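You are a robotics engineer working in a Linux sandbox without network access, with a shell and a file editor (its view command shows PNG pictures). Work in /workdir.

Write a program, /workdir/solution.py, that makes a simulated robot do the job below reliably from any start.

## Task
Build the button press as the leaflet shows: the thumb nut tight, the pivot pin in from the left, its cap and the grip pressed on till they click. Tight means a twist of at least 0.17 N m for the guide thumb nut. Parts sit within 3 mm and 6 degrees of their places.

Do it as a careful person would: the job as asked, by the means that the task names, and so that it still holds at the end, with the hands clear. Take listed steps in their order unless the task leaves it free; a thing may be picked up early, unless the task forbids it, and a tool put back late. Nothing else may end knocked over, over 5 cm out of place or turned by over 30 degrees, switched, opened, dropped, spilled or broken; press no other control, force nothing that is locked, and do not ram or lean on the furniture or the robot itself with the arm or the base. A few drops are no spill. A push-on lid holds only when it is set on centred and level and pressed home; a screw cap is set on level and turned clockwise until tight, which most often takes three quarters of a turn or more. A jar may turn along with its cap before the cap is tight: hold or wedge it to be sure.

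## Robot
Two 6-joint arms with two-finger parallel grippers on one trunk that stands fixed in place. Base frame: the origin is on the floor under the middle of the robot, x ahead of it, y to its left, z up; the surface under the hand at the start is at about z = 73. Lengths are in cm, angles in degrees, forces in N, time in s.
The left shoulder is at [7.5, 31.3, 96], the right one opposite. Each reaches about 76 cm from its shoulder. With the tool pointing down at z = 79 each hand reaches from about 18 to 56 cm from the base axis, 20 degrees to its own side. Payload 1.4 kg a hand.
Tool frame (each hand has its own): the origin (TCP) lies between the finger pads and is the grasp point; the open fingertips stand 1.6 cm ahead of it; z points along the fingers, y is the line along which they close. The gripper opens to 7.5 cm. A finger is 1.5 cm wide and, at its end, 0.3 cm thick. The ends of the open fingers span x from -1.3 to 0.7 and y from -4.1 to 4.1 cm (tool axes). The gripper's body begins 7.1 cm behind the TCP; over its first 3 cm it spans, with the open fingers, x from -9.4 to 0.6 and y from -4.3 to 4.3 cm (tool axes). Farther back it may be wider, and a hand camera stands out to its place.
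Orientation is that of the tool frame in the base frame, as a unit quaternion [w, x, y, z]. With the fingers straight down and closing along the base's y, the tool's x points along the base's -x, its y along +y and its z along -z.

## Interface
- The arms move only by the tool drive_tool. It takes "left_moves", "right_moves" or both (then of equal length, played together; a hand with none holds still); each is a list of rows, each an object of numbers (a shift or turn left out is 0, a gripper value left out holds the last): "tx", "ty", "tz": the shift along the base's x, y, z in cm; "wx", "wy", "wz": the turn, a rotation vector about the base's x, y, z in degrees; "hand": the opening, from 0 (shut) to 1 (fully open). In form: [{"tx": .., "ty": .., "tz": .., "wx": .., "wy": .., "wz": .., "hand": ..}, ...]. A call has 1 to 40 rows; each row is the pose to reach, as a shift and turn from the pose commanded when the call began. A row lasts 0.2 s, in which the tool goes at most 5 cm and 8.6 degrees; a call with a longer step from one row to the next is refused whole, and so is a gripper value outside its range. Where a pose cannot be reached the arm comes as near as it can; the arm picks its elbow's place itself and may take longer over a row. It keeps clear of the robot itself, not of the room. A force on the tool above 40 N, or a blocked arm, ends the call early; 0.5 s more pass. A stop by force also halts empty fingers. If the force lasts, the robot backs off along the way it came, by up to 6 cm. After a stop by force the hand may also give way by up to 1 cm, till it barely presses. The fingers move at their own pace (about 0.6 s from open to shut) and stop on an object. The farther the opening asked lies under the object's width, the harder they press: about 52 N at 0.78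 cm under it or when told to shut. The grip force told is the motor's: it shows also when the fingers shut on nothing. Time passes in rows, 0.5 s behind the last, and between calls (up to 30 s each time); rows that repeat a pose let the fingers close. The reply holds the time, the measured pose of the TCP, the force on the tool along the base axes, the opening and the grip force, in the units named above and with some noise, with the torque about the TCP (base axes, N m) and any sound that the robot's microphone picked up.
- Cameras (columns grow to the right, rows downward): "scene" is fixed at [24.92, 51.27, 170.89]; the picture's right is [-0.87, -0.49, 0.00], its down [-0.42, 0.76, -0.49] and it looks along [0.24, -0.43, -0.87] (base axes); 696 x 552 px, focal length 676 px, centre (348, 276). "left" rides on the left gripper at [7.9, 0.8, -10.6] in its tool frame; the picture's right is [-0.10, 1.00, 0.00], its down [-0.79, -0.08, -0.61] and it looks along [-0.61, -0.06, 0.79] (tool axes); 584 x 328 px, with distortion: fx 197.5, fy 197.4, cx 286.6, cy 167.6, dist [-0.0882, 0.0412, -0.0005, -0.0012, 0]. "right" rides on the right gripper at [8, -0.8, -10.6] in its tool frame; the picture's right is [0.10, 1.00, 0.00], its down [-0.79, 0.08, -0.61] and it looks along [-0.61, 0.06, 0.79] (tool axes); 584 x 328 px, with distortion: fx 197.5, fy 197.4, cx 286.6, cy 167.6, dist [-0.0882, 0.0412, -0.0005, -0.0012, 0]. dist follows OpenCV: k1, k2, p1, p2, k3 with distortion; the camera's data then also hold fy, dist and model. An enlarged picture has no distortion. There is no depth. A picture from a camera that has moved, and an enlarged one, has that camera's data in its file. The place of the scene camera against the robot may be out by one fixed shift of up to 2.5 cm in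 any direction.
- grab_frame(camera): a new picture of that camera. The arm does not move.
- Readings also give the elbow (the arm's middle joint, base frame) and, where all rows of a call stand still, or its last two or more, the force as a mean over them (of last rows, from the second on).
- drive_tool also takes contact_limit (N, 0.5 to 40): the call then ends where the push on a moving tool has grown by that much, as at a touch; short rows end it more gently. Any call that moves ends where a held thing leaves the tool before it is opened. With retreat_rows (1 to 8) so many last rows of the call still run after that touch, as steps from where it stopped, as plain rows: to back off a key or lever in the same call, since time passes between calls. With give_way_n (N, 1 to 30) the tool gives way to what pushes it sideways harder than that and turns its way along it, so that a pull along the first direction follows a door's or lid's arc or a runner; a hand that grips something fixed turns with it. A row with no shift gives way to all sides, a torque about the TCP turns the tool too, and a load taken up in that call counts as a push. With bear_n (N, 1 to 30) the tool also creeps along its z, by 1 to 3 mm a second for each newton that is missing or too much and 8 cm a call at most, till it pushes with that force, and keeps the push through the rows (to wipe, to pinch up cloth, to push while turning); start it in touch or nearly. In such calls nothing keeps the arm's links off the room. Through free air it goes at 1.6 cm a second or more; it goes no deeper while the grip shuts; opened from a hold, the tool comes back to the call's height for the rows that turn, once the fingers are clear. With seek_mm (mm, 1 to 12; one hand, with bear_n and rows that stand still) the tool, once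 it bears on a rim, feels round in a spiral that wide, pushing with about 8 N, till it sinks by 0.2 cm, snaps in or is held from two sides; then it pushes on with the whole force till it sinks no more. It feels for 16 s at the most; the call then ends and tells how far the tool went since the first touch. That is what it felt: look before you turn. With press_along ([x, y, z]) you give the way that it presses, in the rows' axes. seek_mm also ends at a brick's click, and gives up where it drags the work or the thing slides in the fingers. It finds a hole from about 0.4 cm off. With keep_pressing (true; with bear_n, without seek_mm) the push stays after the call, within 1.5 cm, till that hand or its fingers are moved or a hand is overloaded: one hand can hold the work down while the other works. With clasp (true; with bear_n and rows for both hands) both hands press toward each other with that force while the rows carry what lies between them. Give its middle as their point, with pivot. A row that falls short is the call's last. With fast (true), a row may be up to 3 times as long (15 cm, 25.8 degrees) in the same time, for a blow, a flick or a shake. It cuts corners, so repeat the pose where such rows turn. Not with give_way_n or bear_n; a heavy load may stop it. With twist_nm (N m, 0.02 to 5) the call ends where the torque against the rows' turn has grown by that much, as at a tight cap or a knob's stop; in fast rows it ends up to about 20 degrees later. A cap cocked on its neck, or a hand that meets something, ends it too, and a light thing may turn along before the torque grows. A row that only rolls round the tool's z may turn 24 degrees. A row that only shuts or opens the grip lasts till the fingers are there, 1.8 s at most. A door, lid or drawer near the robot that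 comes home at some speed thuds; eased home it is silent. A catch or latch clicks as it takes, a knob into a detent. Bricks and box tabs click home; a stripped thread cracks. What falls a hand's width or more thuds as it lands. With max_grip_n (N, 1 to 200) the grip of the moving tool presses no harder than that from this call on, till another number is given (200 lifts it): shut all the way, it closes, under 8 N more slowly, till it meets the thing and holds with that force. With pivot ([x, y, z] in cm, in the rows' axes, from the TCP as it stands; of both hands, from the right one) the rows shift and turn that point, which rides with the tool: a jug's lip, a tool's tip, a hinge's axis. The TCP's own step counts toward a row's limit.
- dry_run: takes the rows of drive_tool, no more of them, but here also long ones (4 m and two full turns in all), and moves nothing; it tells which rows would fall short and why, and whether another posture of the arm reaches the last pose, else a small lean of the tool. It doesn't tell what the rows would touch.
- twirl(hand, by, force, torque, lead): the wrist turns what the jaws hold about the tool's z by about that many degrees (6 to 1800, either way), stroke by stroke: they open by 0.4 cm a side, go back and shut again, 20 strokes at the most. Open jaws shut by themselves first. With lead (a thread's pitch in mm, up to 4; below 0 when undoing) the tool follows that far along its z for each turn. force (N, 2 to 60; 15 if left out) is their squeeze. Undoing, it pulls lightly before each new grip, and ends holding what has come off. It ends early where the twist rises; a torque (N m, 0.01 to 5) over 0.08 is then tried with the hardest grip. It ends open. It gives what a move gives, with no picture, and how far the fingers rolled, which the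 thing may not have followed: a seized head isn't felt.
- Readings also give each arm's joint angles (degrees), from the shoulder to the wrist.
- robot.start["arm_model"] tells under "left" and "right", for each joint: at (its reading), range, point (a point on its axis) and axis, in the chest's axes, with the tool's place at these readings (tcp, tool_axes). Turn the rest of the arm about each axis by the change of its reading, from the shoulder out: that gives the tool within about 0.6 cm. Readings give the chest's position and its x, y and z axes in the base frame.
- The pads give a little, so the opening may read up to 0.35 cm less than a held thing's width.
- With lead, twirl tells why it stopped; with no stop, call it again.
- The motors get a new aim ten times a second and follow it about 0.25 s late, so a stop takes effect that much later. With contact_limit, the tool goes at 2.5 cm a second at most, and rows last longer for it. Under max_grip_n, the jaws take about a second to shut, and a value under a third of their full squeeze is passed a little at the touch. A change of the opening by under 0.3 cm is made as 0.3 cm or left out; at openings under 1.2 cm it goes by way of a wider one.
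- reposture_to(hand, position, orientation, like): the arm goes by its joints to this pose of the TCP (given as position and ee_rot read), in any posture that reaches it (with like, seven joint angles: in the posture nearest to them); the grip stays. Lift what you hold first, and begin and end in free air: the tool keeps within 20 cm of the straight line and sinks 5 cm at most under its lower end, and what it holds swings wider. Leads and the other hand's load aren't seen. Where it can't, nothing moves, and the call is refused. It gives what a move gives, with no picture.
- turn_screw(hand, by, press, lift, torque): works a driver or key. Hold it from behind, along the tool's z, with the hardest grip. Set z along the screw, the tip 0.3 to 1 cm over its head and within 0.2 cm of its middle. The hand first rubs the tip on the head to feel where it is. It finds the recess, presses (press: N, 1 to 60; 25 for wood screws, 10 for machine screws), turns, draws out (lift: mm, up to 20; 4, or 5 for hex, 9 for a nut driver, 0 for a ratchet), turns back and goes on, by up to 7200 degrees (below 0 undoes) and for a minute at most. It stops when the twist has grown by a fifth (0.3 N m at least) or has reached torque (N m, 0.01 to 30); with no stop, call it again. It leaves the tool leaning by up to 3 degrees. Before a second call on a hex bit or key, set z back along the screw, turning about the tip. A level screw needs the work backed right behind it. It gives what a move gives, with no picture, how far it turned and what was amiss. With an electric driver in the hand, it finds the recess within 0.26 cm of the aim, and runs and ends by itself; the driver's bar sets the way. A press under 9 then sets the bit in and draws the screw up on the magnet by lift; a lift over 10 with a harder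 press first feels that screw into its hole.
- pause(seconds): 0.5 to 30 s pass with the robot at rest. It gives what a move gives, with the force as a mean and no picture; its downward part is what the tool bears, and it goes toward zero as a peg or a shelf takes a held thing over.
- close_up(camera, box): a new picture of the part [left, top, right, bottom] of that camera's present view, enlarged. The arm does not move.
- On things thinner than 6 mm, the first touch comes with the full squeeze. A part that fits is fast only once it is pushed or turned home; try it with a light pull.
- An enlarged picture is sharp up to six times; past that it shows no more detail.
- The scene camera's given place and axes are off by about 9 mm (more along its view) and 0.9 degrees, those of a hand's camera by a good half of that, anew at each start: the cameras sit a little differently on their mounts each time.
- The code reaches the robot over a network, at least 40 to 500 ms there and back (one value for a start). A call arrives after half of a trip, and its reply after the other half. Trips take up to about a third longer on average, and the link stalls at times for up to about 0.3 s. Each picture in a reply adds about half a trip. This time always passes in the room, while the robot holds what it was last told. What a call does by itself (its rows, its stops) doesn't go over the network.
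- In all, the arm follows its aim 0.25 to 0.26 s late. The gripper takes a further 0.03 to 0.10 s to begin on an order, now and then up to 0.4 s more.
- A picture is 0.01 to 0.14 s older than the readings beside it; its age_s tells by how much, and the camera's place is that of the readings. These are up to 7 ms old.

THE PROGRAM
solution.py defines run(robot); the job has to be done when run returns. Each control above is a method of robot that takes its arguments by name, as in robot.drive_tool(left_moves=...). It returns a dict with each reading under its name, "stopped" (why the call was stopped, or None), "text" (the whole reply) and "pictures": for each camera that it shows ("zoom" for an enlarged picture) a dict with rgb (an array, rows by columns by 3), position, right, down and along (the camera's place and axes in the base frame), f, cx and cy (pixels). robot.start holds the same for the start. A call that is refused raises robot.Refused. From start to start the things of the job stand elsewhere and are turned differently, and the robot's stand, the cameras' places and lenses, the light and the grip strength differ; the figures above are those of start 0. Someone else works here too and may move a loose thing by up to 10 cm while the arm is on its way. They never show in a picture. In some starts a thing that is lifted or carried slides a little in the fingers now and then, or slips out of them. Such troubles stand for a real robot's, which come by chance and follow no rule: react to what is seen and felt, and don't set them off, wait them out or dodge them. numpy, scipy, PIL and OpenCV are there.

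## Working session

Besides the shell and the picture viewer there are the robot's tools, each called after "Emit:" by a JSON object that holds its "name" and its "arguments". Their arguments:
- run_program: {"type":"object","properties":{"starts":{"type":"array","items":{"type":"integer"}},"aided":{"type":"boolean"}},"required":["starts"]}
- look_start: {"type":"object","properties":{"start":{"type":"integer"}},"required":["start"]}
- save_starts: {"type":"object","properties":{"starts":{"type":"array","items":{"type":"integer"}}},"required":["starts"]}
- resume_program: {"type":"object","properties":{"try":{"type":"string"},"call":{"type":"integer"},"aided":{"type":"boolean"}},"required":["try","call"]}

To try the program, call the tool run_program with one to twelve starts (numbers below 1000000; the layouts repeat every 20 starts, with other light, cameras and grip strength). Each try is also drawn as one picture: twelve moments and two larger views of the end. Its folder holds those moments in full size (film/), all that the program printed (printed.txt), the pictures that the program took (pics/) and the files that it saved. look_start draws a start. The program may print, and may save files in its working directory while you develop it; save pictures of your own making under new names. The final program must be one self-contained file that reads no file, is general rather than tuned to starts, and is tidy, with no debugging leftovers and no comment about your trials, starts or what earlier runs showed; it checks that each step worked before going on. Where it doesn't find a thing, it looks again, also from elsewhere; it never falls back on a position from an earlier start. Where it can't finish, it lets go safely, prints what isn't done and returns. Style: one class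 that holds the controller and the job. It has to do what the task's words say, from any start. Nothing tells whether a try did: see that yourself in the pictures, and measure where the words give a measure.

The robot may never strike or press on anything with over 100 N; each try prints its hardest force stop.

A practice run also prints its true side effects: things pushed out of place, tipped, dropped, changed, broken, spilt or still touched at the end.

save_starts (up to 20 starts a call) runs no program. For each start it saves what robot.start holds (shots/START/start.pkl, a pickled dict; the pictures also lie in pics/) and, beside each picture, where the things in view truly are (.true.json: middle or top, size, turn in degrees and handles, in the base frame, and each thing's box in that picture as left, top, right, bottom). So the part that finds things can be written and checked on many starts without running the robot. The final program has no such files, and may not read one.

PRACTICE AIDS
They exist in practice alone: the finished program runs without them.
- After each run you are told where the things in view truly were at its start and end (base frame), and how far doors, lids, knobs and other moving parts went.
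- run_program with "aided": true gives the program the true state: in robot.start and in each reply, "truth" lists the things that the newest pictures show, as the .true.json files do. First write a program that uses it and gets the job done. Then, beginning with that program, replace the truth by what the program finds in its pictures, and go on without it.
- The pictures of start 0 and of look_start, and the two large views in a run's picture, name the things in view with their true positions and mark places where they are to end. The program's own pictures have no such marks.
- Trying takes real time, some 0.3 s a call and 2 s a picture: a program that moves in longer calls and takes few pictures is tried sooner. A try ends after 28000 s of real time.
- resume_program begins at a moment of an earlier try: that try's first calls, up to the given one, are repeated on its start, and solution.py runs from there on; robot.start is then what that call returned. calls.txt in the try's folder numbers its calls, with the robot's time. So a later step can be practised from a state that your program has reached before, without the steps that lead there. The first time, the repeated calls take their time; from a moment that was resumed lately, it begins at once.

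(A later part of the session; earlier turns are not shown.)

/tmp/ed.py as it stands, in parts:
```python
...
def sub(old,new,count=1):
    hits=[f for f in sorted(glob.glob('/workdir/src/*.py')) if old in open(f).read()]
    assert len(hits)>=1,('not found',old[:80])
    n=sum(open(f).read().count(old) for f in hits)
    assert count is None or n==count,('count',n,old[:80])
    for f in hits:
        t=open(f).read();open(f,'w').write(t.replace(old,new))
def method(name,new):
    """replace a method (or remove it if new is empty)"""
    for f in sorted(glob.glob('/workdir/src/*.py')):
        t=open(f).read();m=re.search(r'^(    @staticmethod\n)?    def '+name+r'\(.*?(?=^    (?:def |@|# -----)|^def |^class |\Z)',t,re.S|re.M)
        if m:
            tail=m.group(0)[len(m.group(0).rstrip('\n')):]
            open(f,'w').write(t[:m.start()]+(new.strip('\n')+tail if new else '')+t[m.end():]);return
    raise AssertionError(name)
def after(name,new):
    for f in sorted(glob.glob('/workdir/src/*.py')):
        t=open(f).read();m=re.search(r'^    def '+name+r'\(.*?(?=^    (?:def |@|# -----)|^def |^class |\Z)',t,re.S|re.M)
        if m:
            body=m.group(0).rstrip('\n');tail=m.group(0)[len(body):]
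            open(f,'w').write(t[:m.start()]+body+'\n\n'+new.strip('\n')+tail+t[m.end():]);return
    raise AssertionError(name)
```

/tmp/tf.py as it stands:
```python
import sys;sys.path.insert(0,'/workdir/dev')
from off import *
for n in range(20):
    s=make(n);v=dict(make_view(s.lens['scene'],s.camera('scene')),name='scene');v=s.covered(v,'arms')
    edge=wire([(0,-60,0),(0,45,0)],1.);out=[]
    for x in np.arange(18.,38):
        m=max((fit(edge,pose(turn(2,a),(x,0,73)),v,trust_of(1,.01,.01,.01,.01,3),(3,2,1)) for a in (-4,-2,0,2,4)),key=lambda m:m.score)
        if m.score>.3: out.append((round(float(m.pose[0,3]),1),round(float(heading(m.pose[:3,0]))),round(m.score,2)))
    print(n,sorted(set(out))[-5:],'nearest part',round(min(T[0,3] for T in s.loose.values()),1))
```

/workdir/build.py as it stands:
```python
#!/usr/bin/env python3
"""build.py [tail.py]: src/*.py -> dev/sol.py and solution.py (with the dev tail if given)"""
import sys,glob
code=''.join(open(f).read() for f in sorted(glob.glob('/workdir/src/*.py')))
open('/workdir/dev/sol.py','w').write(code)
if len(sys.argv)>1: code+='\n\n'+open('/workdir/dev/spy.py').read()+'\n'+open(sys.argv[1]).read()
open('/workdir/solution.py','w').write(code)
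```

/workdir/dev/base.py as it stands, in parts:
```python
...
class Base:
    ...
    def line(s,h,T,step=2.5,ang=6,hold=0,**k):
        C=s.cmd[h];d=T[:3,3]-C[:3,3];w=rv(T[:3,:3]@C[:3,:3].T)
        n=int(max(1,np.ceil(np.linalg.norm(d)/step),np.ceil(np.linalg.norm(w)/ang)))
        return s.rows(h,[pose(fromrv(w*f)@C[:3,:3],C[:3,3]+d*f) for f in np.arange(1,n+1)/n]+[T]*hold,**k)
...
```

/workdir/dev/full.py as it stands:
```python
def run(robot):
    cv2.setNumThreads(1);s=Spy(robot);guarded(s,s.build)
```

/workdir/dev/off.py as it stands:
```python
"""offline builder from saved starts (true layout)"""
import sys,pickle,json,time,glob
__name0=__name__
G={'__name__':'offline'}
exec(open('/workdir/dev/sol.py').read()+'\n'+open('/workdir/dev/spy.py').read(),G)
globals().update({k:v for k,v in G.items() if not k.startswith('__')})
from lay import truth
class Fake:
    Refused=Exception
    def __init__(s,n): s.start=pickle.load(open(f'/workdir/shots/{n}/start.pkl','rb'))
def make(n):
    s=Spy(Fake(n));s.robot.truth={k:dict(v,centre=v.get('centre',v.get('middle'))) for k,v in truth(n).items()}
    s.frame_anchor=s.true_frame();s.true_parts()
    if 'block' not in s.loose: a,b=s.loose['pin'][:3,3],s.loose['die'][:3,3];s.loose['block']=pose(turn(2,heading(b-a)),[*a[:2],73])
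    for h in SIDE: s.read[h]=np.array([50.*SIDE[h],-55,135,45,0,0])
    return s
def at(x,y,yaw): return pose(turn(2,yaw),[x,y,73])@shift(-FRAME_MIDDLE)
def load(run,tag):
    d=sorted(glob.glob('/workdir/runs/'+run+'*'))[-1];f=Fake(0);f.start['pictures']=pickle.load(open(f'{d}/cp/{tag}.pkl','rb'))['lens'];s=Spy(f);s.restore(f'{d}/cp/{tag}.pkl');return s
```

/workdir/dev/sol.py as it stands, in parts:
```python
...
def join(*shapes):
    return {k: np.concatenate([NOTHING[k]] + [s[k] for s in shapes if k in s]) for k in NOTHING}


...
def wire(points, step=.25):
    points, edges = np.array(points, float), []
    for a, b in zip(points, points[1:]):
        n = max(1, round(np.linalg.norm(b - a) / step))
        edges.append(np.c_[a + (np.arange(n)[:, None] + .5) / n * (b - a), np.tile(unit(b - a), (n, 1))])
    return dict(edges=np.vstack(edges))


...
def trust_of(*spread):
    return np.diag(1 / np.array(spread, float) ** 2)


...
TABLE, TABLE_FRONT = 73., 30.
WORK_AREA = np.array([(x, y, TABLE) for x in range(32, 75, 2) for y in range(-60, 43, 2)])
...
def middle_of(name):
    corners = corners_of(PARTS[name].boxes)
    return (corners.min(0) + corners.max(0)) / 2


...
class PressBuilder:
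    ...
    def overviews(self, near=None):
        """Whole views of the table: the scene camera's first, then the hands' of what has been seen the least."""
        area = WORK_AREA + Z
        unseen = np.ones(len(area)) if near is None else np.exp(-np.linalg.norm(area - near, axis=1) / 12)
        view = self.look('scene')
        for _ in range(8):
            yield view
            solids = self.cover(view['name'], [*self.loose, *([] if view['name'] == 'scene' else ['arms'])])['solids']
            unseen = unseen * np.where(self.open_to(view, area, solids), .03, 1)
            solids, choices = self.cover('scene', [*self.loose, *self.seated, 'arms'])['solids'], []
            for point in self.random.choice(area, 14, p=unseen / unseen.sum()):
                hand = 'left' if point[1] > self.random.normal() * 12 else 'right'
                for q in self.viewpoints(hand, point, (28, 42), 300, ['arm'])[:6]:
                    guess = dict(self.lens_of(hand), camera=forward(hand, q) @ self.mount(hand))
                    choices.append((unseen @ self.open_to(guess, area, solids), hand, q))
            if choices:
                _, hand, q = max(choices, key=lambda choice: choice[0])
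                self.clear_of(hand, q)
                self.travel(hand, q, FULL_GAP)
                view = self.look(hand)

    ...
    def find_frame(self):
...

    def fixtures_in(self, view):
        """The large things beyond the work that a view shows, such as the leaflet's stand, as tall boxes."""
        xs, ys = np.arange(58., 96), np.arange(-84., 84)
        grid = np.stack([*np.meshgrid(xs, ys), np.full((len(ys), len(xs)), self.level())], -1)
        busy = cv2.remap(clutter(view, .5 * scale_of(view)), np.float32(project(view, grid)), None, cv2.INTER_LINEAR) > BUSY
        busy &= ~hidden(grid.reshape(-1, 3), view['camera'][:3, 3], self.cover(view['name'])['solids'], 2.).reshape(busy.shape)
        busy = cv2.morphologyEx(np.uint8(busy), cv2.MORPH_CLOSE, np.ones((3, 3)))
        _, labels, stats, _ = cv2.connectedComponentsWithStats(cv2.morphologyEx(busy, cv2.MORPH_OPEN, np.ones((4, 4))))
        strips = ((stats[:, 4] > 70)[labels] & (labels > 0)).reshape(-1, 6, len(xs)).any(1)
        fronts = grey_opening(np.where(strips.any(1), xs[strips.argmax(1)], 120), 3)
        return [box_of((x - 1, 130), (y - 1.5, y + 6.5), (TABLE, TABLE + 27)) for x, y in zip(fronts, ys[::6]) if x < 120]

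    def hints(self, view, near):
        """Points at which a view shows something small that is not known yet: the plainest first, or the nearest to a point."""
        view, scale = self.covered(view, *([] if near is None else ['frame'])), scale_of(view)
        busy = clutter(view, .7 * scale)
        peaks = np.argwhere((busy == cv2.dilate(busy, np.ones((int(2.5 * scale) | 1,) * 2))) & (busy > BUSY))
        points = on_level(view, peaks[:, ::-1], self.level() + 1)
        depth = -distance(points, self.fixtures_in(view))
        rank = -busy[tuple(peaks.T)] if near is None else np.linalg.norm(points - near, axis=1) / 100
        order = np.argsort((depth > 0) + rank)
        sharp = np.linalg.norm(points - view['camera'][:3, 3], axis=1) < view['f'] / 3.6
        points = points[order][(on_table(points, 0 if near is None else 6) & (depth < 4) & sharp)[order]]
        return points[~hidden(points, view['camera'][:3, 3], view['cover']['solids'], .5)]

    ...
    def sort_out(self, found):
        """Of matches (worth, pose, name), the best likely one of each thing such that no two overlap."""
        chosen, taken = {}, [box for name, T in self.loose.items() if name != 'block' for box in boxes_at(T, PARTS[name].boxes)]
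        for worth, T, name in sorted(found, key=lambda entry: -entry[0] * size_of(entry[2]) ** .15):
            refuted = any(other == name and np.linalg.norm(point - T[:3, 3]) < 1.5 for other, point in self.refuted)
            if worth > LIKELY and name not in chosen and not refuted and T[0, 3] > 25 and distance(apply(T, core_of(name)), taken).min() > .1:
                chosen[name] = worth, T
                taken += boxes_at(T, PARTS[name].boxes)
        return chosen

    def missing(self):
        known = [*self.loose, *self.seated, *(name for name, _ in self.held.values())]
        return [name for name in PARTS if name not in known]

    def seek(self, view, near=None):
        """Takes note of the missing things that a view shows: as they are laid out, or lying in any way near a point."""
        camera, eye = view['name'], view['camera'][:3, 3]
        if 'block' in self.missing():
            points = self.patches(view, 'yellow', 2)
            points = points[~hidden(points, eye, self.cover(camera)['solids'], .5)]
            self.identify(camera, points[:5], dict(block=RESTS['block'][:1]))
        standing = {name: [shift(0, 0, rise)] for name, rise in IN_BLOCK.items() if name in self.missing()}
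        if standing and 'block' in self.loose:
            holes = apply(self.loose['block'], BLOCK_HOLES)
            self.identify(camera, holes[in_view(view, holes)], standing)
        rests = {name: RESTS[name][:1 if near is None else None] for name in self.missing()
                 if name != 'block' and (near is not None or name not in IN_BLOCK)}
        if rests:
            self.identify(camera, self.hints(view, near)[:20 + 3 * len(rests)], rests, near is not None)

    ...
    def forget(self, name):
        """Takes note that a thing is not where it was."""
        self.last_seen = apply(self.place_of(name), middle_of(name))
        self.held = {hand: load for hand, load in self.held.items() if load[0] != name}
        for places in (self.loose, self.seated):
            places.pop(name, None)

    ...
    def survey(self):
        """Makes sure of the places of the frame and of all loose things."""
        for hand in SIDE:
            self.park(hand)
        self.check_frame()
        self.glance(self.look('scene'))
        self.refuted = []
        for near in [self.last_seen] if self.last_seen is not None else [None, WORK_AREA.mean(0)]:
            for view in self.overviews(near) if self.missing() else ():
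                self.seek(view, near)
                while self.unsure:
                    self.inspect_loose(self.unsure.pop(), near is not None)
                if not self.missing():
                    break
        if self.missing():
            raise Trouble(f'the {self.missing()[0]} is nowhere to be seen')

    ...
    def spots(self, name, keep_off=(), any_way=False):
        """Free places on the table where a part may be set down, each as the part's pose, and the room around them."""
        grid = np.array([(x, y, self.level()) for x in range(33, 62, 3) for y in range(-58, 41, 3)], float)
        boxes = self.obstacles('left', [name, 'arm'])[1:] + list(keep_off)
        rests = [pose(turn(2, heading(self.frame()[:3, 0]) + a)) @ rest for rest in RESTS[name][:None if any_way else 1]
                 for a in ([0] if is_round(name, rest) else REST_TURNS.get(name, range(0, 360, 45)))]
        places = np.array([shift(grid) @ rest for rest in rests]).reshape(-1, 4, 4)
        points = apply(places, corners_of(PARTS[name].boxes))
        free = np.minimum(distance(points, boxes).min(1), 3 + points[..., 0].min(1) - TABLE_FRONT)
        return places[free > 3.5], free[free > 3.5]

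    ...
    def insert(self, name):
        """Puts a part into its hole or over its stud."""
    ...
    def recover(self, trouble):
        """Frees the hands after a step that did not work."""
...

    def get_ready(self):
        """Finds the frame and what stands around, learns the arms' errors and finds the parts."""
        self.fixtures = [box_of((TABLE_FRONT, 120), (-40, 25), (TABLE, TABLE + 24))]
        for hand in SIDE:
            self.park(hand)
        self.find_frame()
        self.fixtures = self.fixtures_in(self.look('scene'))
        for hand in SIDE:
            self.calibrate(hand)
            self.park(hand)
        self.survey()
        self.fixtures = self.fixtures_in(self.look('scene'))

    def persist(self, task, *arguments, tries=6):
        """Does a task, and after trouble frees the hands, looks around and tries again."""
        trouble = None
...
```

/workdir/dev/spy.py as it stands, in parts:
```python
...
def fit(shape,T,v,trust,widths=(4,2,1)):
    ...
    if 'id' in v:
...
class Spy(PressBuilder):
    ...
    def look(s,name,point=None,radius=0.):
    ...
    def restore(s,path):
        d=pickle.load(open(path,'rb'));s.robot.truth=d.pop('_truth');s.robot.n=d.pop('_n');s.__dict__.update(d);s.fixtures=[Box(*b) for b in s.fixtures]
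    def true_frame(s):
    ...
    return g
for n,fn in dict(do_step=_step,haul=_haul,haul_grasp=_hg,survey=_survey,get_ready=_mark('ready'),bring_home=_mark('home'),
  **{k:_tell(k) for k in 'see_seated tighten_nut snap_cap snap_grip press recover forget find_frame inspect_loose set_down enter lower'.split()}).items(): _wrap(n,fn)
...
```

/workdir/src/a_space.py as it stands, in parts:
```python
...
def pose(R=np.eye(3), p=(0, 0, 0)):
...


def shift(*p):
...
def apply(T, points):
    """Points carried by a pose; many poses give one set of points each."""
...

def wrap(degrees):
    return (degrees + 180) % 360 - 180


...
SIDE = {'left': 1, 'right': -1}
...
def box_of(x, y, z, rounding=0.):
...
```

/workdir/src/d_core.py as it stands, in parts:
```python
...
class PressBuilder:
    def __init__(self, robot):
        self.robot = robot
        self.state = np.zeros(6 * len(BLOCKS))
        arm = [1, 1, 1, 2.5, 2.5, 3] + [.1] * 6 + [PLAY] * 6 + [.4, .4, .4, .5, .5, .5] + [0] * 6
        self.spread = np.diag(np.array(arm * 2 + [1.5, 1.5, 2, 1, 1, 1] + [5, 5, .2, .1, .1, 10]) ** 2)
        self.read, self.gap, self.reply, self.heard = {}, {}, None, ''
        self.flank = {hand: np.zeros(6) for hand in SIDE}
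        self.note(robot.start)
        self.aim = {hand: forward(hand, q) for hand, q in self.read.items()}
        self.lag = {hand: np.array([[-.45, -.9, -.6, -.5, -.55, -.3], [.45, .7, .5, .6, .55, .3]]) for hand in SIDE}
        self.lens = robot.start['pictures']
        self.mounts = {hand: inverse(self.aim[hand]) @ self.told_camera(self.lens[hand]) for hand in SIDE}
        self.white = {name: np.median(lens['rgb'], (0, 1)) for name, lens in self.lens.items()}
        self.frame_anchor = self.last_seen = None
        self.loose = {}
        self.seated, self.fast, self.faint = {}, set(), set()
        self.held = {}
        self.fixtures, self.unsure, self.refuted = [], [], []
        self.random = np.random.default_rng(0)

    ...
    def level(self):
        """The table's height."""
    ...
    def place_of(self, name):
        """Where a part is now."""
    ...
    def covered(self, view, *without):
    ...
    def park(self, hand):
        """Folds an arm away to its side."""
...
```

```bash
cd /workdir; sed -i 's/edge=wire(\[(0,-60,0),(0,45,0)\],1.)/edge=join(wire([(0,-60,0),(0,45,0)],1.))/' /tmp/tf.py; python /tmp/tf.py
```

```text
0 [(22.4, 0, 0.76), (22.8, 0, 0.77), (22.8, 0, 0.78), (27.2, 0, 0.68)] nearest part 32.4
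1 [(22.0, 0, 0.55), (22.5, 0, 0.55), (22.5, 0, 0.56), (28.6, 0, 0.48), (28.6, 0, 0.49)] nearest part 34.2
2 [(20.5, 0, 0.58), (21.0, 0, 0.6), (21.0, 0, 0.61), (21.2, -1, 0.41), (27.9, 0, 0.43)] nearest part 32.9
3 [(20.9, 0, 0.52)] nearest part 29.9
4 [(21.4, 1, 0.76), (21.6, 1, 0.53), (21.6, 1, 0.93), (30.5, 1, 0.85), (30.5, 1, 0.86)] nearest part 35.0
5 [(16.7, 0, 0.74), (26.0, 0, 0.62)] nearest part 33.8
6 [(18.6, 0, 0.68), (20.9, 0, 0.51), (20.9, 0, 0.52), (21.1, 0, 0.43)] nearest part 28.6
7 [(23.4, 0, 0.82), (23.9, 0, 0.65), (23.9, 0, 0.83), (29.3, 0, 0.56)] nearest part 41.7
8 [(18.3, 0, 0.6), (18.4, 0, 0.6), (26.7, -1, 0.55)] nearest part 31.1
9 [(26.2, 0, 0.46), (26.2, 0, 0.47), (26.6, 0, 0.44), (29.0, 0, 0.34), (29.1, 0, 0.34)] nearest part 32.7
10 [(18.0, 0, 0.84), (23.4, 0, 0.71), (23.6, 0, 0.63), (23.7, 0, 0.61)] nearest part 31.7
11 [] nearest part 33.3
12 [(19.8, 1, 0.9), (26.4, 1, 0.62), (26.4, 1, 0.64), (27.0, 1, 0.88)] nearest part 38.1
13 [(20.1, 0, 0.65), (22.8, 0, 0.53), (23.2, -1, 0.52), (23.4, 0, 0.64), (23.4, 0, 0.65)] nearest part 29.7
14 [(16.6, 0, 0.69), (20.8, 1, 0.55), (21.2, 0, 0.63), (21.2, 0, 0.64)] nearest part 30.8
15 [(20.1, 1, 0.92), (20.3, 0, 0.61), (27.6, 1, 0.39), (28.2, 1, 0.64), (28.5, 0, 0.71)] nearest part 32.4
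16 [(16.6, 0, 0.88)] nearest part 27.3
17 [(18.3, 0, 0.57), (22.9, 0, 0.54), (23.0, 0, 0.55)] nearest part 29.4
18 [(27.5, 1, 0.32), (27.7, 1, 0.6), (27.8, 1, 0.6), (30.8, 0, 0.48), (31.3, 1, 0.69)] nearest part 32.1
19 [(22.1, -1, 0.67), (22.1, -1, 0.68), (27.9, -1, 0.32), (27.9, -1, 0.57), (27.9, -1, 0.59)] nearest part 34.8
```

```bash
cd /workdir; cat > /tmp/e1.py <<'E'
import sys;sys.path.insert(0,'/workdir/dev')
from ed import *
sub("""        self.frame_anchor = self.last_seen = None
        self.loose = {}
""","""        self.frame_anchor, self.front = None, 0.
        self.loose, self.last_seen = {}, {}
""")
sub("np.exp(-np.linalg.norm(area - near, axis=1) / 12)","np.exp(-nearest(area, near) / 12)")
sub("np.linalg.norm(points - near, axis=1) / 100","nearest(points, near) / 100")
sub("the plainest first, or the nearest to a point.","the plainest first, or the nearest to some points.")
sub("or lying in any way near a point.","or lying in any way near some points.")
sub("def wrap(degrees):","""def nearest(points, others):
    \"\"\"Each point's distance to the nearest of the others.\"\"\"
    return np.linalg.norm(points[:, None] - np.array(others), axis=2).min(1)


def wrap(degrees):""")
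sub("& (depth < 4) & sharp)[order]]","& (depth < 4) & sharp & (points[:, 0] > self.front))[order]]")
sub("not refuted and T[0, 3] > 25 and","not refuted and T[0, 3] > self.front and")
sub("self.last_seen = apply(self.place_of(name), middle_of(name))","self.last_seen[name] = apply(self.place_of(name), middle_of(name))")
sub("""        for near in [self.last_seen] if self.last_seen is not None else [None, WORK_AREA.mean(0)]:
            for view in self.overviews(near) if self.missing() else ():
                self.seek(view, near)
""","""        for any_way in (False, True)[set(self.missing()) <= set(self.last_seen):]:
            for view in self.overviews(self.whereabouts(any_way)) if self.missing() else ():
                near = self.whereabouts(any_way)
                self.seek(view, near)
""")
after('missing','''
    def whereabouts(self, any_way):
        """Where the missing things were last seen, if they may lie in any way."""
        return [self.last_seen.get(name, WORK_AREA.mean(0)) for name in self.missing()] if any_way else None
''')
after('fixtures_in','''
    def see_surroundings(self):
        """Finds the table's front edge and the large things on it."""
        view, edge = self.covered(self.look('scene')), join(wire([(0, -60, 0), (0, 45, 0)], 1.))
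        lines = [fit(edge, shift(x, 0, self.level()), view, trust_of(1, .01, .01, .01, .01, 1), (3, 2, 1)) for x in range(18, 33)]
        self.front = max([18] + [line.pose[0, 3] for line in lines if line.score > .4])
        self.fixtures = self.fixtures_in(view)
''')
method('get_ready','''
    def get_ready(self):
        """Finds the frame and what stands around, learns the arms' errors and finds the parts."""
        self.fixtures = [box_of((TABLE_FRONT, 120), (-40, 25), (TABLE, TABLE + 24))]
        for hand in SIDE:
            self.park(hand)
        self.find_frame()
        self.see_surroundings()
        for hand in SIDE:
            self.persist(self.calibrate, hand, remedy=self.check_frame)
            self.park(hand)
        self.see_surroundings()
        self.persist(self.survey)
        self.see_surroundings()
''')
method('persist','''
    def persist(self, task, *arguments, remedy=None):
        """Does a task, and after trouble frees the hands, looks around and tries again."""
        trouble = None
        for _ in range(6):
            try:
                if trouble:
                    self.recover(trouble)
                    (remedy or self.survey)()
                return task(*arguments)
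            except Trouble as new:
                trouble = new
        raise trouble
''')
sub("3 + points[..., 0].min(1) - TABLE_FRONT)","1 + points[..., 0].min(1) - TABLE_FRONT)")
E
python /tmp/e1.py; python - <<'E'
import re
t=open('/workdir/dev/spy.py').read()
t=t.replace("s.__dict__.update(d);s.fixtures","s.__dict__.update(d);s.last_seen=s.last_seen if isinstance(s.last_seen,dict) else {};s.fixtures")
open('/workdir/dev/spy.py','w').write(t)
E
grep CHECKPOINT runs/038_start12/log.txt; grep -v "^   v" runs/038_start12/log.txt | sed -n '/STEP die/,$p' | cut -c1-170 | head -30
```

```text
[#71 t=66 real=133 cpu=49] CHECKPOINT ready call 71
[#153 t=209 real=227 cpu=64] CHECKPOINT home call 153
[#246 t=312 real=334 cpu=85] CHECKPOINT die call 246
[#165 t=209 real=239 cpu=68] STEP die
[#165 t=209 real=242 cpu=70] TROUBLE die there is no way to take the die
[#165 t=209 real=242 cpu=70] recover [Trouble('there is no way to take the die')] None
[#177 t=209 real=254 cpu=74] survey 12 pics; sought [] errors {'block': 1.7, 'pin': 1.5, 'die': 2.6, 'lever': 1.7, 'ram': 1.8, 'guide': 2.8, 'spring': 2.3, 'bush': 1.7} f
[#177 t=209 real=254 cpu=74] STEP die
[#177 t=209 real=256 cpu=76] TROUBLE die there is no way to take the die
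[#177 t=209 real=256 cpu=76] recover [Trouble('there is no way to take the die')] None
[#182 t=209 real=262 cpu=78] forget ['die'] None
[#192 t=209 real=271 cpu=80] survey 15 pics; sought [] errors {'block': 1.7, 'pin': 1.5, 'lever': 1.7, 'ram': 1.8, 'guide': 3.4, 'spring': 2.3, 'bush': 1.7, 'die': 1.8} f
[#192 t=209 real=271 cpu=80] STEP die
[#192 t=209 real=271 cpu=80] plan die left 40 None
[#202 t=255 real=280 cpu=81] take left die True gap 2.27 [-37.  51.  91.  37.  40. -94.]
   settle in 4
   settle in 4
   #221 rock [-0.06 -0.13  1.18] -> [-0.17 -0.    1.11  0.29 -0.15 -0.17] [-0.   0.5 -4.5]
   settle in 4
   settle in 4
   #239 rock [-0.02 -0.05  1.  ] -> [-0.07 -0.26  0.06 -0.68  0.35 -0.66] [-0.9  1.6 -3.3]
[#239 t=297 real=323 cpu=83] enter ['left'] None
[#239 t=297 real=323 cpu=83] lower ['left'] True
[#246 t=312 real=334 cpu=85] see_seated ['die'] 0.009396903166418724
[#246 t=312 real=334 cpu=85] DONE die (array([0.12, 0.02, 5.9 ]), 0, -152.0)
[#246 t=312 real=334 cpu=85] CHECKPOINT die call 246
[#258 t=317 real=347 cpu=89] survey 11 pics; sought [] errors {'block': 1.8, 'pin': 1.6, 'lever': 1.8, 'ram': 2.0, 'guide': 3.5, 'spring': 2.4, 'bush': 1.7, 'cap': 1.5} f
[#258 t=317 real=347 cpu=89] STEP guide
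[#258 t=317 real=348 cpu=90] TROUBLE guide there is no way to take the guide
[#258 t=317 real=348 cpu=90] recover [Trouble('there is no way to take the guide')] None
[#269 t=317 real=360 cpu=94] survey 11 pics; sought [] errors {'block': 1.8, 'pin': 1.6, 'lever': 1.8, 'ram': 2.0, 'guide': 3.5, 'spring': 2.4, 'bush': 1.7, 'cap': 1.5} f
[#269 t=317 real=360 cpu=94] STEP guide
[#269 t=317 real=361 cpu=95] TROUBLE guide there is no way to take the guide
```

```bash
cd /workdir; cat >> dev/spy.py <<'E'
PATIENCE=7
_recover=Spy.recover
def recover(s,t):
    s.troubles=getattr(s,'troubles',0)+1
    if s.troubles>PATIENCE: raise RuntimeError('too many troubles')
    return _recover(s,t)
Spy.recover=recover
E
python build.py dev/full.py; python -c "import ast;ast.parse(open('/workdir/solution.py').read())"
```

```text
(no output)
```

Emit:
{"name": "run_program", "arguments": {"starts": [0,5,12,3], "aided": true}}

```text
start 0: the program ran to its end; ended at 1386 s after 876 calls; force stops 0; side effects: press spring on the floor; picture: runs/040_start0/film.png
truly, at the start (base frame, cm): press frame middle [53.7, 4.1, 85.1], turned -170.0 degrees; lower die middle [50.7, 23.6, 76.4], turned -101.0 degrees; guide bush middle [65.9, 26.4, 74.8], turned -135.0 degrees; return spring middle [32.4, 13.0, 74.2], turned -112.0 degrees; press ram middle [35.1, 36.2, 78.0], turned 2.0 degrees; press lever middle [40.7, -22.8, 74.0], turned -1.0 degrees; pivot pin middle [51.8, 29.0, 77.0], turned -101.0 degrees; edge guide middle [58.5, -18.9, 74.1], turned -127.0 degrees; pivot cap middle [46.7, -23.6, 73.8], turned -147.0 degrees; lever grip middle [43.1, -39.2, 74.4], turned 68.0 degrees; guide thumb nut middle [49.5, -29.1, 73.9], turned 0.0 degrees; torn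 waist middle [39.0, -71.0, 74.7], turned -90.0 degrees; die block middle [51.8, 29.0, 74.6], turned -101.0 degrees; new waist middle [50.0, -71.0, 74.7], turned -90.0 degrees
truly, at the end (base frame, cm): press frame middle [47.1, -5.7, 85.1], turned -83.0 degrees; lower die middle [42.7, -4.5, 78.9], turned -150.0 degrees; guide bush middle [42.7, -4.5, 89.5], turned -161.0 degrees; return spring middle [-2.4, -162.6, 1.1], turned -70.0 degrees; press ram middle [35.1, 36.2, 78.0], turned 2.0 degrees; press lever middle [46.8, -56.3, 74.0], turned 160.0 degrees; pivot pin middle [51.7, 29.1, 77.0], turned -102.0 degrees; edge guide middle [43.4, -10.8, 79.8], turned -82.0 degrees; pivot cap middle [46.7, -23.6, 73.8], turned -147.0 degrees; lever grip middle [43.1, -39.2, 74.4], turned 68.0 degrees; guide thumb nut middle [43.5, -11.0, 80.2], turned 5.0 degrees
trying again, as the spring is not at its place
trying again, as the spring could not be taken
trying again, as there is no way to take the spring
trying again, as there is no way to take the spring
trying again, as there is no way to take the spring
Stopped, as there is no way to take the spring. Not done: spring, ram, lever, pin, cap, grip

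start 5: the program ran to its end; ended at 226 s after 185 calls; force stops 0; side effects: none; picture: runs/040_start5/film.png
truly, at the start (base frame, cm): press frame middle [63.6, -10.0, 85.1], turned -15.0 degrees; lower die middle [61.2, 9.7, 76.4], turned -84.0 degrees; guide bush middle [33.8, 4.1, 74.8], turned -1.0 degrees; return spring middle [36.3, 32.0, 74.2], turned 33.0 degrees; press ram middle [46.9, 33.1, 78.0], turned -10.0 degrees; press lever middle [42.7, -19.4, 74.0], turned -5.0 degrees; pivot pin middle [60.6, 15.1, 77.0], turned -84.0 degrees; edge guide middle [52.9, -29.7, 74.1], turned -59.0 degrees; pivot cap middle [35.1, -29.2, 73.8], turned 150.0 degrees; lever grip middle [38.6, -41.7, 74.4], turned -132.0 degrees; guide thumb nut middle [43.2, -34.5, 73.9], turned -172.0 degrees; pink coat button middle [61.2, 58.2, 74.2], turned 146.0 degrees
truly, at the end (base frame, cm): press frame middle [63.6, -10.0, 85.1], turned -15.0 degrees; lower die middle [61.2, 9.7, 76.4], turned -84.0 degrees; guide bush middle [33.8, 4.1, 74.8], turned -1.0 degrees; return spring middle [36.3, 32.0, 74.2], turned 33.0 degrees; press ram middle [46.9, 33.1, 78.0], turned -10.0 degrees; press lever middle [43.0, -21.5, 73.8], turned 67.0 degrees; pivot pin middle [60.6, 15.1, 77.0], turned -84.0 degrees; edge guide middle [52.9, -29.7, 74.1], turned -59.0 degrees; pivot cap middle [35.1, -29.2, 73.8], turned 150.0 degrees; lever grip middle [38.6, -41.7, 74.4], turned -132.0 degrees; guide thumb nut middle [43.2, -34.5, 73.9], turned -172.0 degrees
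trying again, as the lever slipped out of the right hand
trying again, as there is no way to take the lever
trying again, as there is no way to take the lever
trying again, as there is no way to take the lever
trying again, as there is no way to take the lever
trying again, as there is no way to take the lever
trying again, as there is no way to take the lever
CRASH ution.py", line 2171, in bring_home
    self.recover(trouble)
    ~~~~~~~~~~~~^^^^^^^^^
  File "solution.py", line 2564, in recover
    if s.troubles>PATIENCE: raise RuntimeError('too many troubles')
                            ^^^^^^^^^^^^^^^^^^^^^^^^^^^^^^^^^^^^^^^
RuntimeError: too many troubles

start 12: the program ran to its end; ended at 2166 s after 1504 calls; force stops 0; side effects: none; picture: runs/040_start12/film.png
truly, at the start (base frame, cm): press frame middle [54.0, -9.7, 85.1], turned -91.0 degrees; lower die middle [47.6, 16.0, 76.4], turned -117.0 degrees; guide bush middle [38.1, 2.4, 74.8], turned 161.0 degrees; return spring middle [53.1, 6.9, 74.2], turned -116.0 degrees; press ram middle [59.6, 26.8, 78.0], turned 88.0 degrees; press lever middle [41.1, -35.8, 74.0], turned -2.0 degrees; pivot pin middle [50.1, 20.9, 77.0], turned -117.0 degrees; edge guide middle [59.1, -28.4, 74.1], turned 142.0 degrees; pivot cap middle [42.8, -23.5, 73.8], turned -103.0 degrees; lever grip middle [51.7, -53.9, 74.4], turned -112.0 degrees; guide thumb nut middle [58.4, -36.2, 73.9], turned -70.0 degrees; die block middle [50.1, 20.9, 74.6], turned -117.0 degrees; pink coat button middle [61.2, 53.2, 74.2], turned 146.0 degrees; blue coat button middle [61.3, 57.5, 74.2], turned -82.0 degrees
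truly, at the end (base frame, cm): press frame middle [46.1, -9.3, 85.1], turned -84.0 degrees; lower die middle [41.7, -7.9, 78.9], turned -149.0 degrees; guide bush middle [41.8, -8.0, 89.5], turned -44.0 degrees; return spring middle [41.5, -7.5, 92.5], turned -131.0 degrees; press ram middle [59.6, 26.8, 78.0], turned 88.0 degrees; press lever middle [41.1, -35.8, 74.0], turned -2.0 degrees; pivot pin middle [50.1, 20.9, 77.0], turned -118.0 degrees; edge guide middle [42.4, -14.1, 79.8], turned -85.0 degrees; pivot cap middle [35.0, 8.2, 73.8], turned 154.0 degrees; lever grip middle [51.7, -53.9, 74.4], turned -112.0 degrees; guide thumb nut middle [42.4, -14.5, 80.2], turned -11.0 degrees
trying again, as the spring is not at its place
trying again, as the spring is nowhere to be seen
trying again, as the spring is nowhere to be seen
trying again, as the spring could not be taken
trying again, as the spring could not be taken
Stopped, as the spring could not be taken. Not done: spring, ram, lever, pin, cap, grip

start 3: the program ran to its end; ended at 1648 s after 1193 calls; force stops 0; side effects: press grip is still touched; picture: runs/040_start3/film.png
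truly, at the start (base frame, cm): press frame middle [49.3, -12.7, 85.1], turned -87.0 degrees; lower die middle [45.3, 7.1, 76.4], turned -87.0 degrees; guide bush middle [34.0, 21.4, 74.8], turned -100.0 degrees; return spring middle [29.9, -4.2, 74.2], turned 41.0 degrees; press ram middle [52.9, 21.7, 78.0], turned 144.0 degrees; press lever middle [34.8, -25.6, 74.0], turned -2.0 degrees; pivot pin middle [45.1, 12.6, 77.0], turned -87.0 degrees; edge guide middle [39.9, -54.3, 74.1], turned -12.0 degrees; pivot cap middle [49.3, -30.1, 73.8], turned 38.0 degrees; lever grip middle [56.9, -38.7, 74.4], turned 19.0 degrees; guide thumb nut middle [32.7, -42.9, 73.9], turned -13.0 degrees; pink coat button middle [56.2, 48.2, 74.2], turned 146.0 degrees; die block middle [45.1, 12.6, 74.6], turned -87.0 degrees; blue coat button middle [56.3, 52.5, 74.2], turned -82.0 degrees; black coat button middle [60.5, 48.1, 74.2], turned 12.0 degrees; teal coat button middle [60.3, 52.4, 74.2], turned -28.0 degrees
truly, at the end (base frame, cm): press frame middle [49.3, -12.7, 85.1], turned -87.0 degrees; lower die middle [45.0, -11.2, 78.9], turned 26.0 degrees; guide bush middle [45.0, -11.2, 89.5], turned -155.0 degrees; return spring middle [45.0, -11.1, 92.5], turned -4.0 degrees; press ram middle [45.0, -11.1, 89.7], turned 105.0 degrees; press lever middle [43.0, -11.3, 95.7], turned -87.0 degrees; pivot pin middle [50.6, -10.8, 95.7], turned 3.0 degrees; edge guide middle [45.3, -17.5, 79.8], turned -88.0 degrees; pivot cap middle [50.7, -13.7, 95.7], turned 3.0 degrees; lever grip middle [29.5, -11.4, 95.6], turned -82.0 degrees; guide thumb nut middle [45.3, -17.8, 80.2], turned 34.0 degrees; die block middle [44.9, 12.7, 74.6], turned -87.0 degrees
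trying again, as the cap is not fast
trying again, as the cap is not fast
trying again, as the cap is not fast
trying again, as the cap is not fast
trying again, as the grip is not at its place
trying again, as the grip does not go in
trying again, as the grip does not go in
CRASH solution.py", line 2399, in persist
    self.recover(trouble)
    ~~~~~~~~~~~~^^^^^^^^^
  File "solution.py", line 2564, in recover
    if s.troubles>PATIENCE: raise RuntimeError('too many troubles')
                            ^^^^^^^^^^^^^^^^^^^^^^^^^^^^^^^^^^^^^^^
RuntimeError: too many troubles
```

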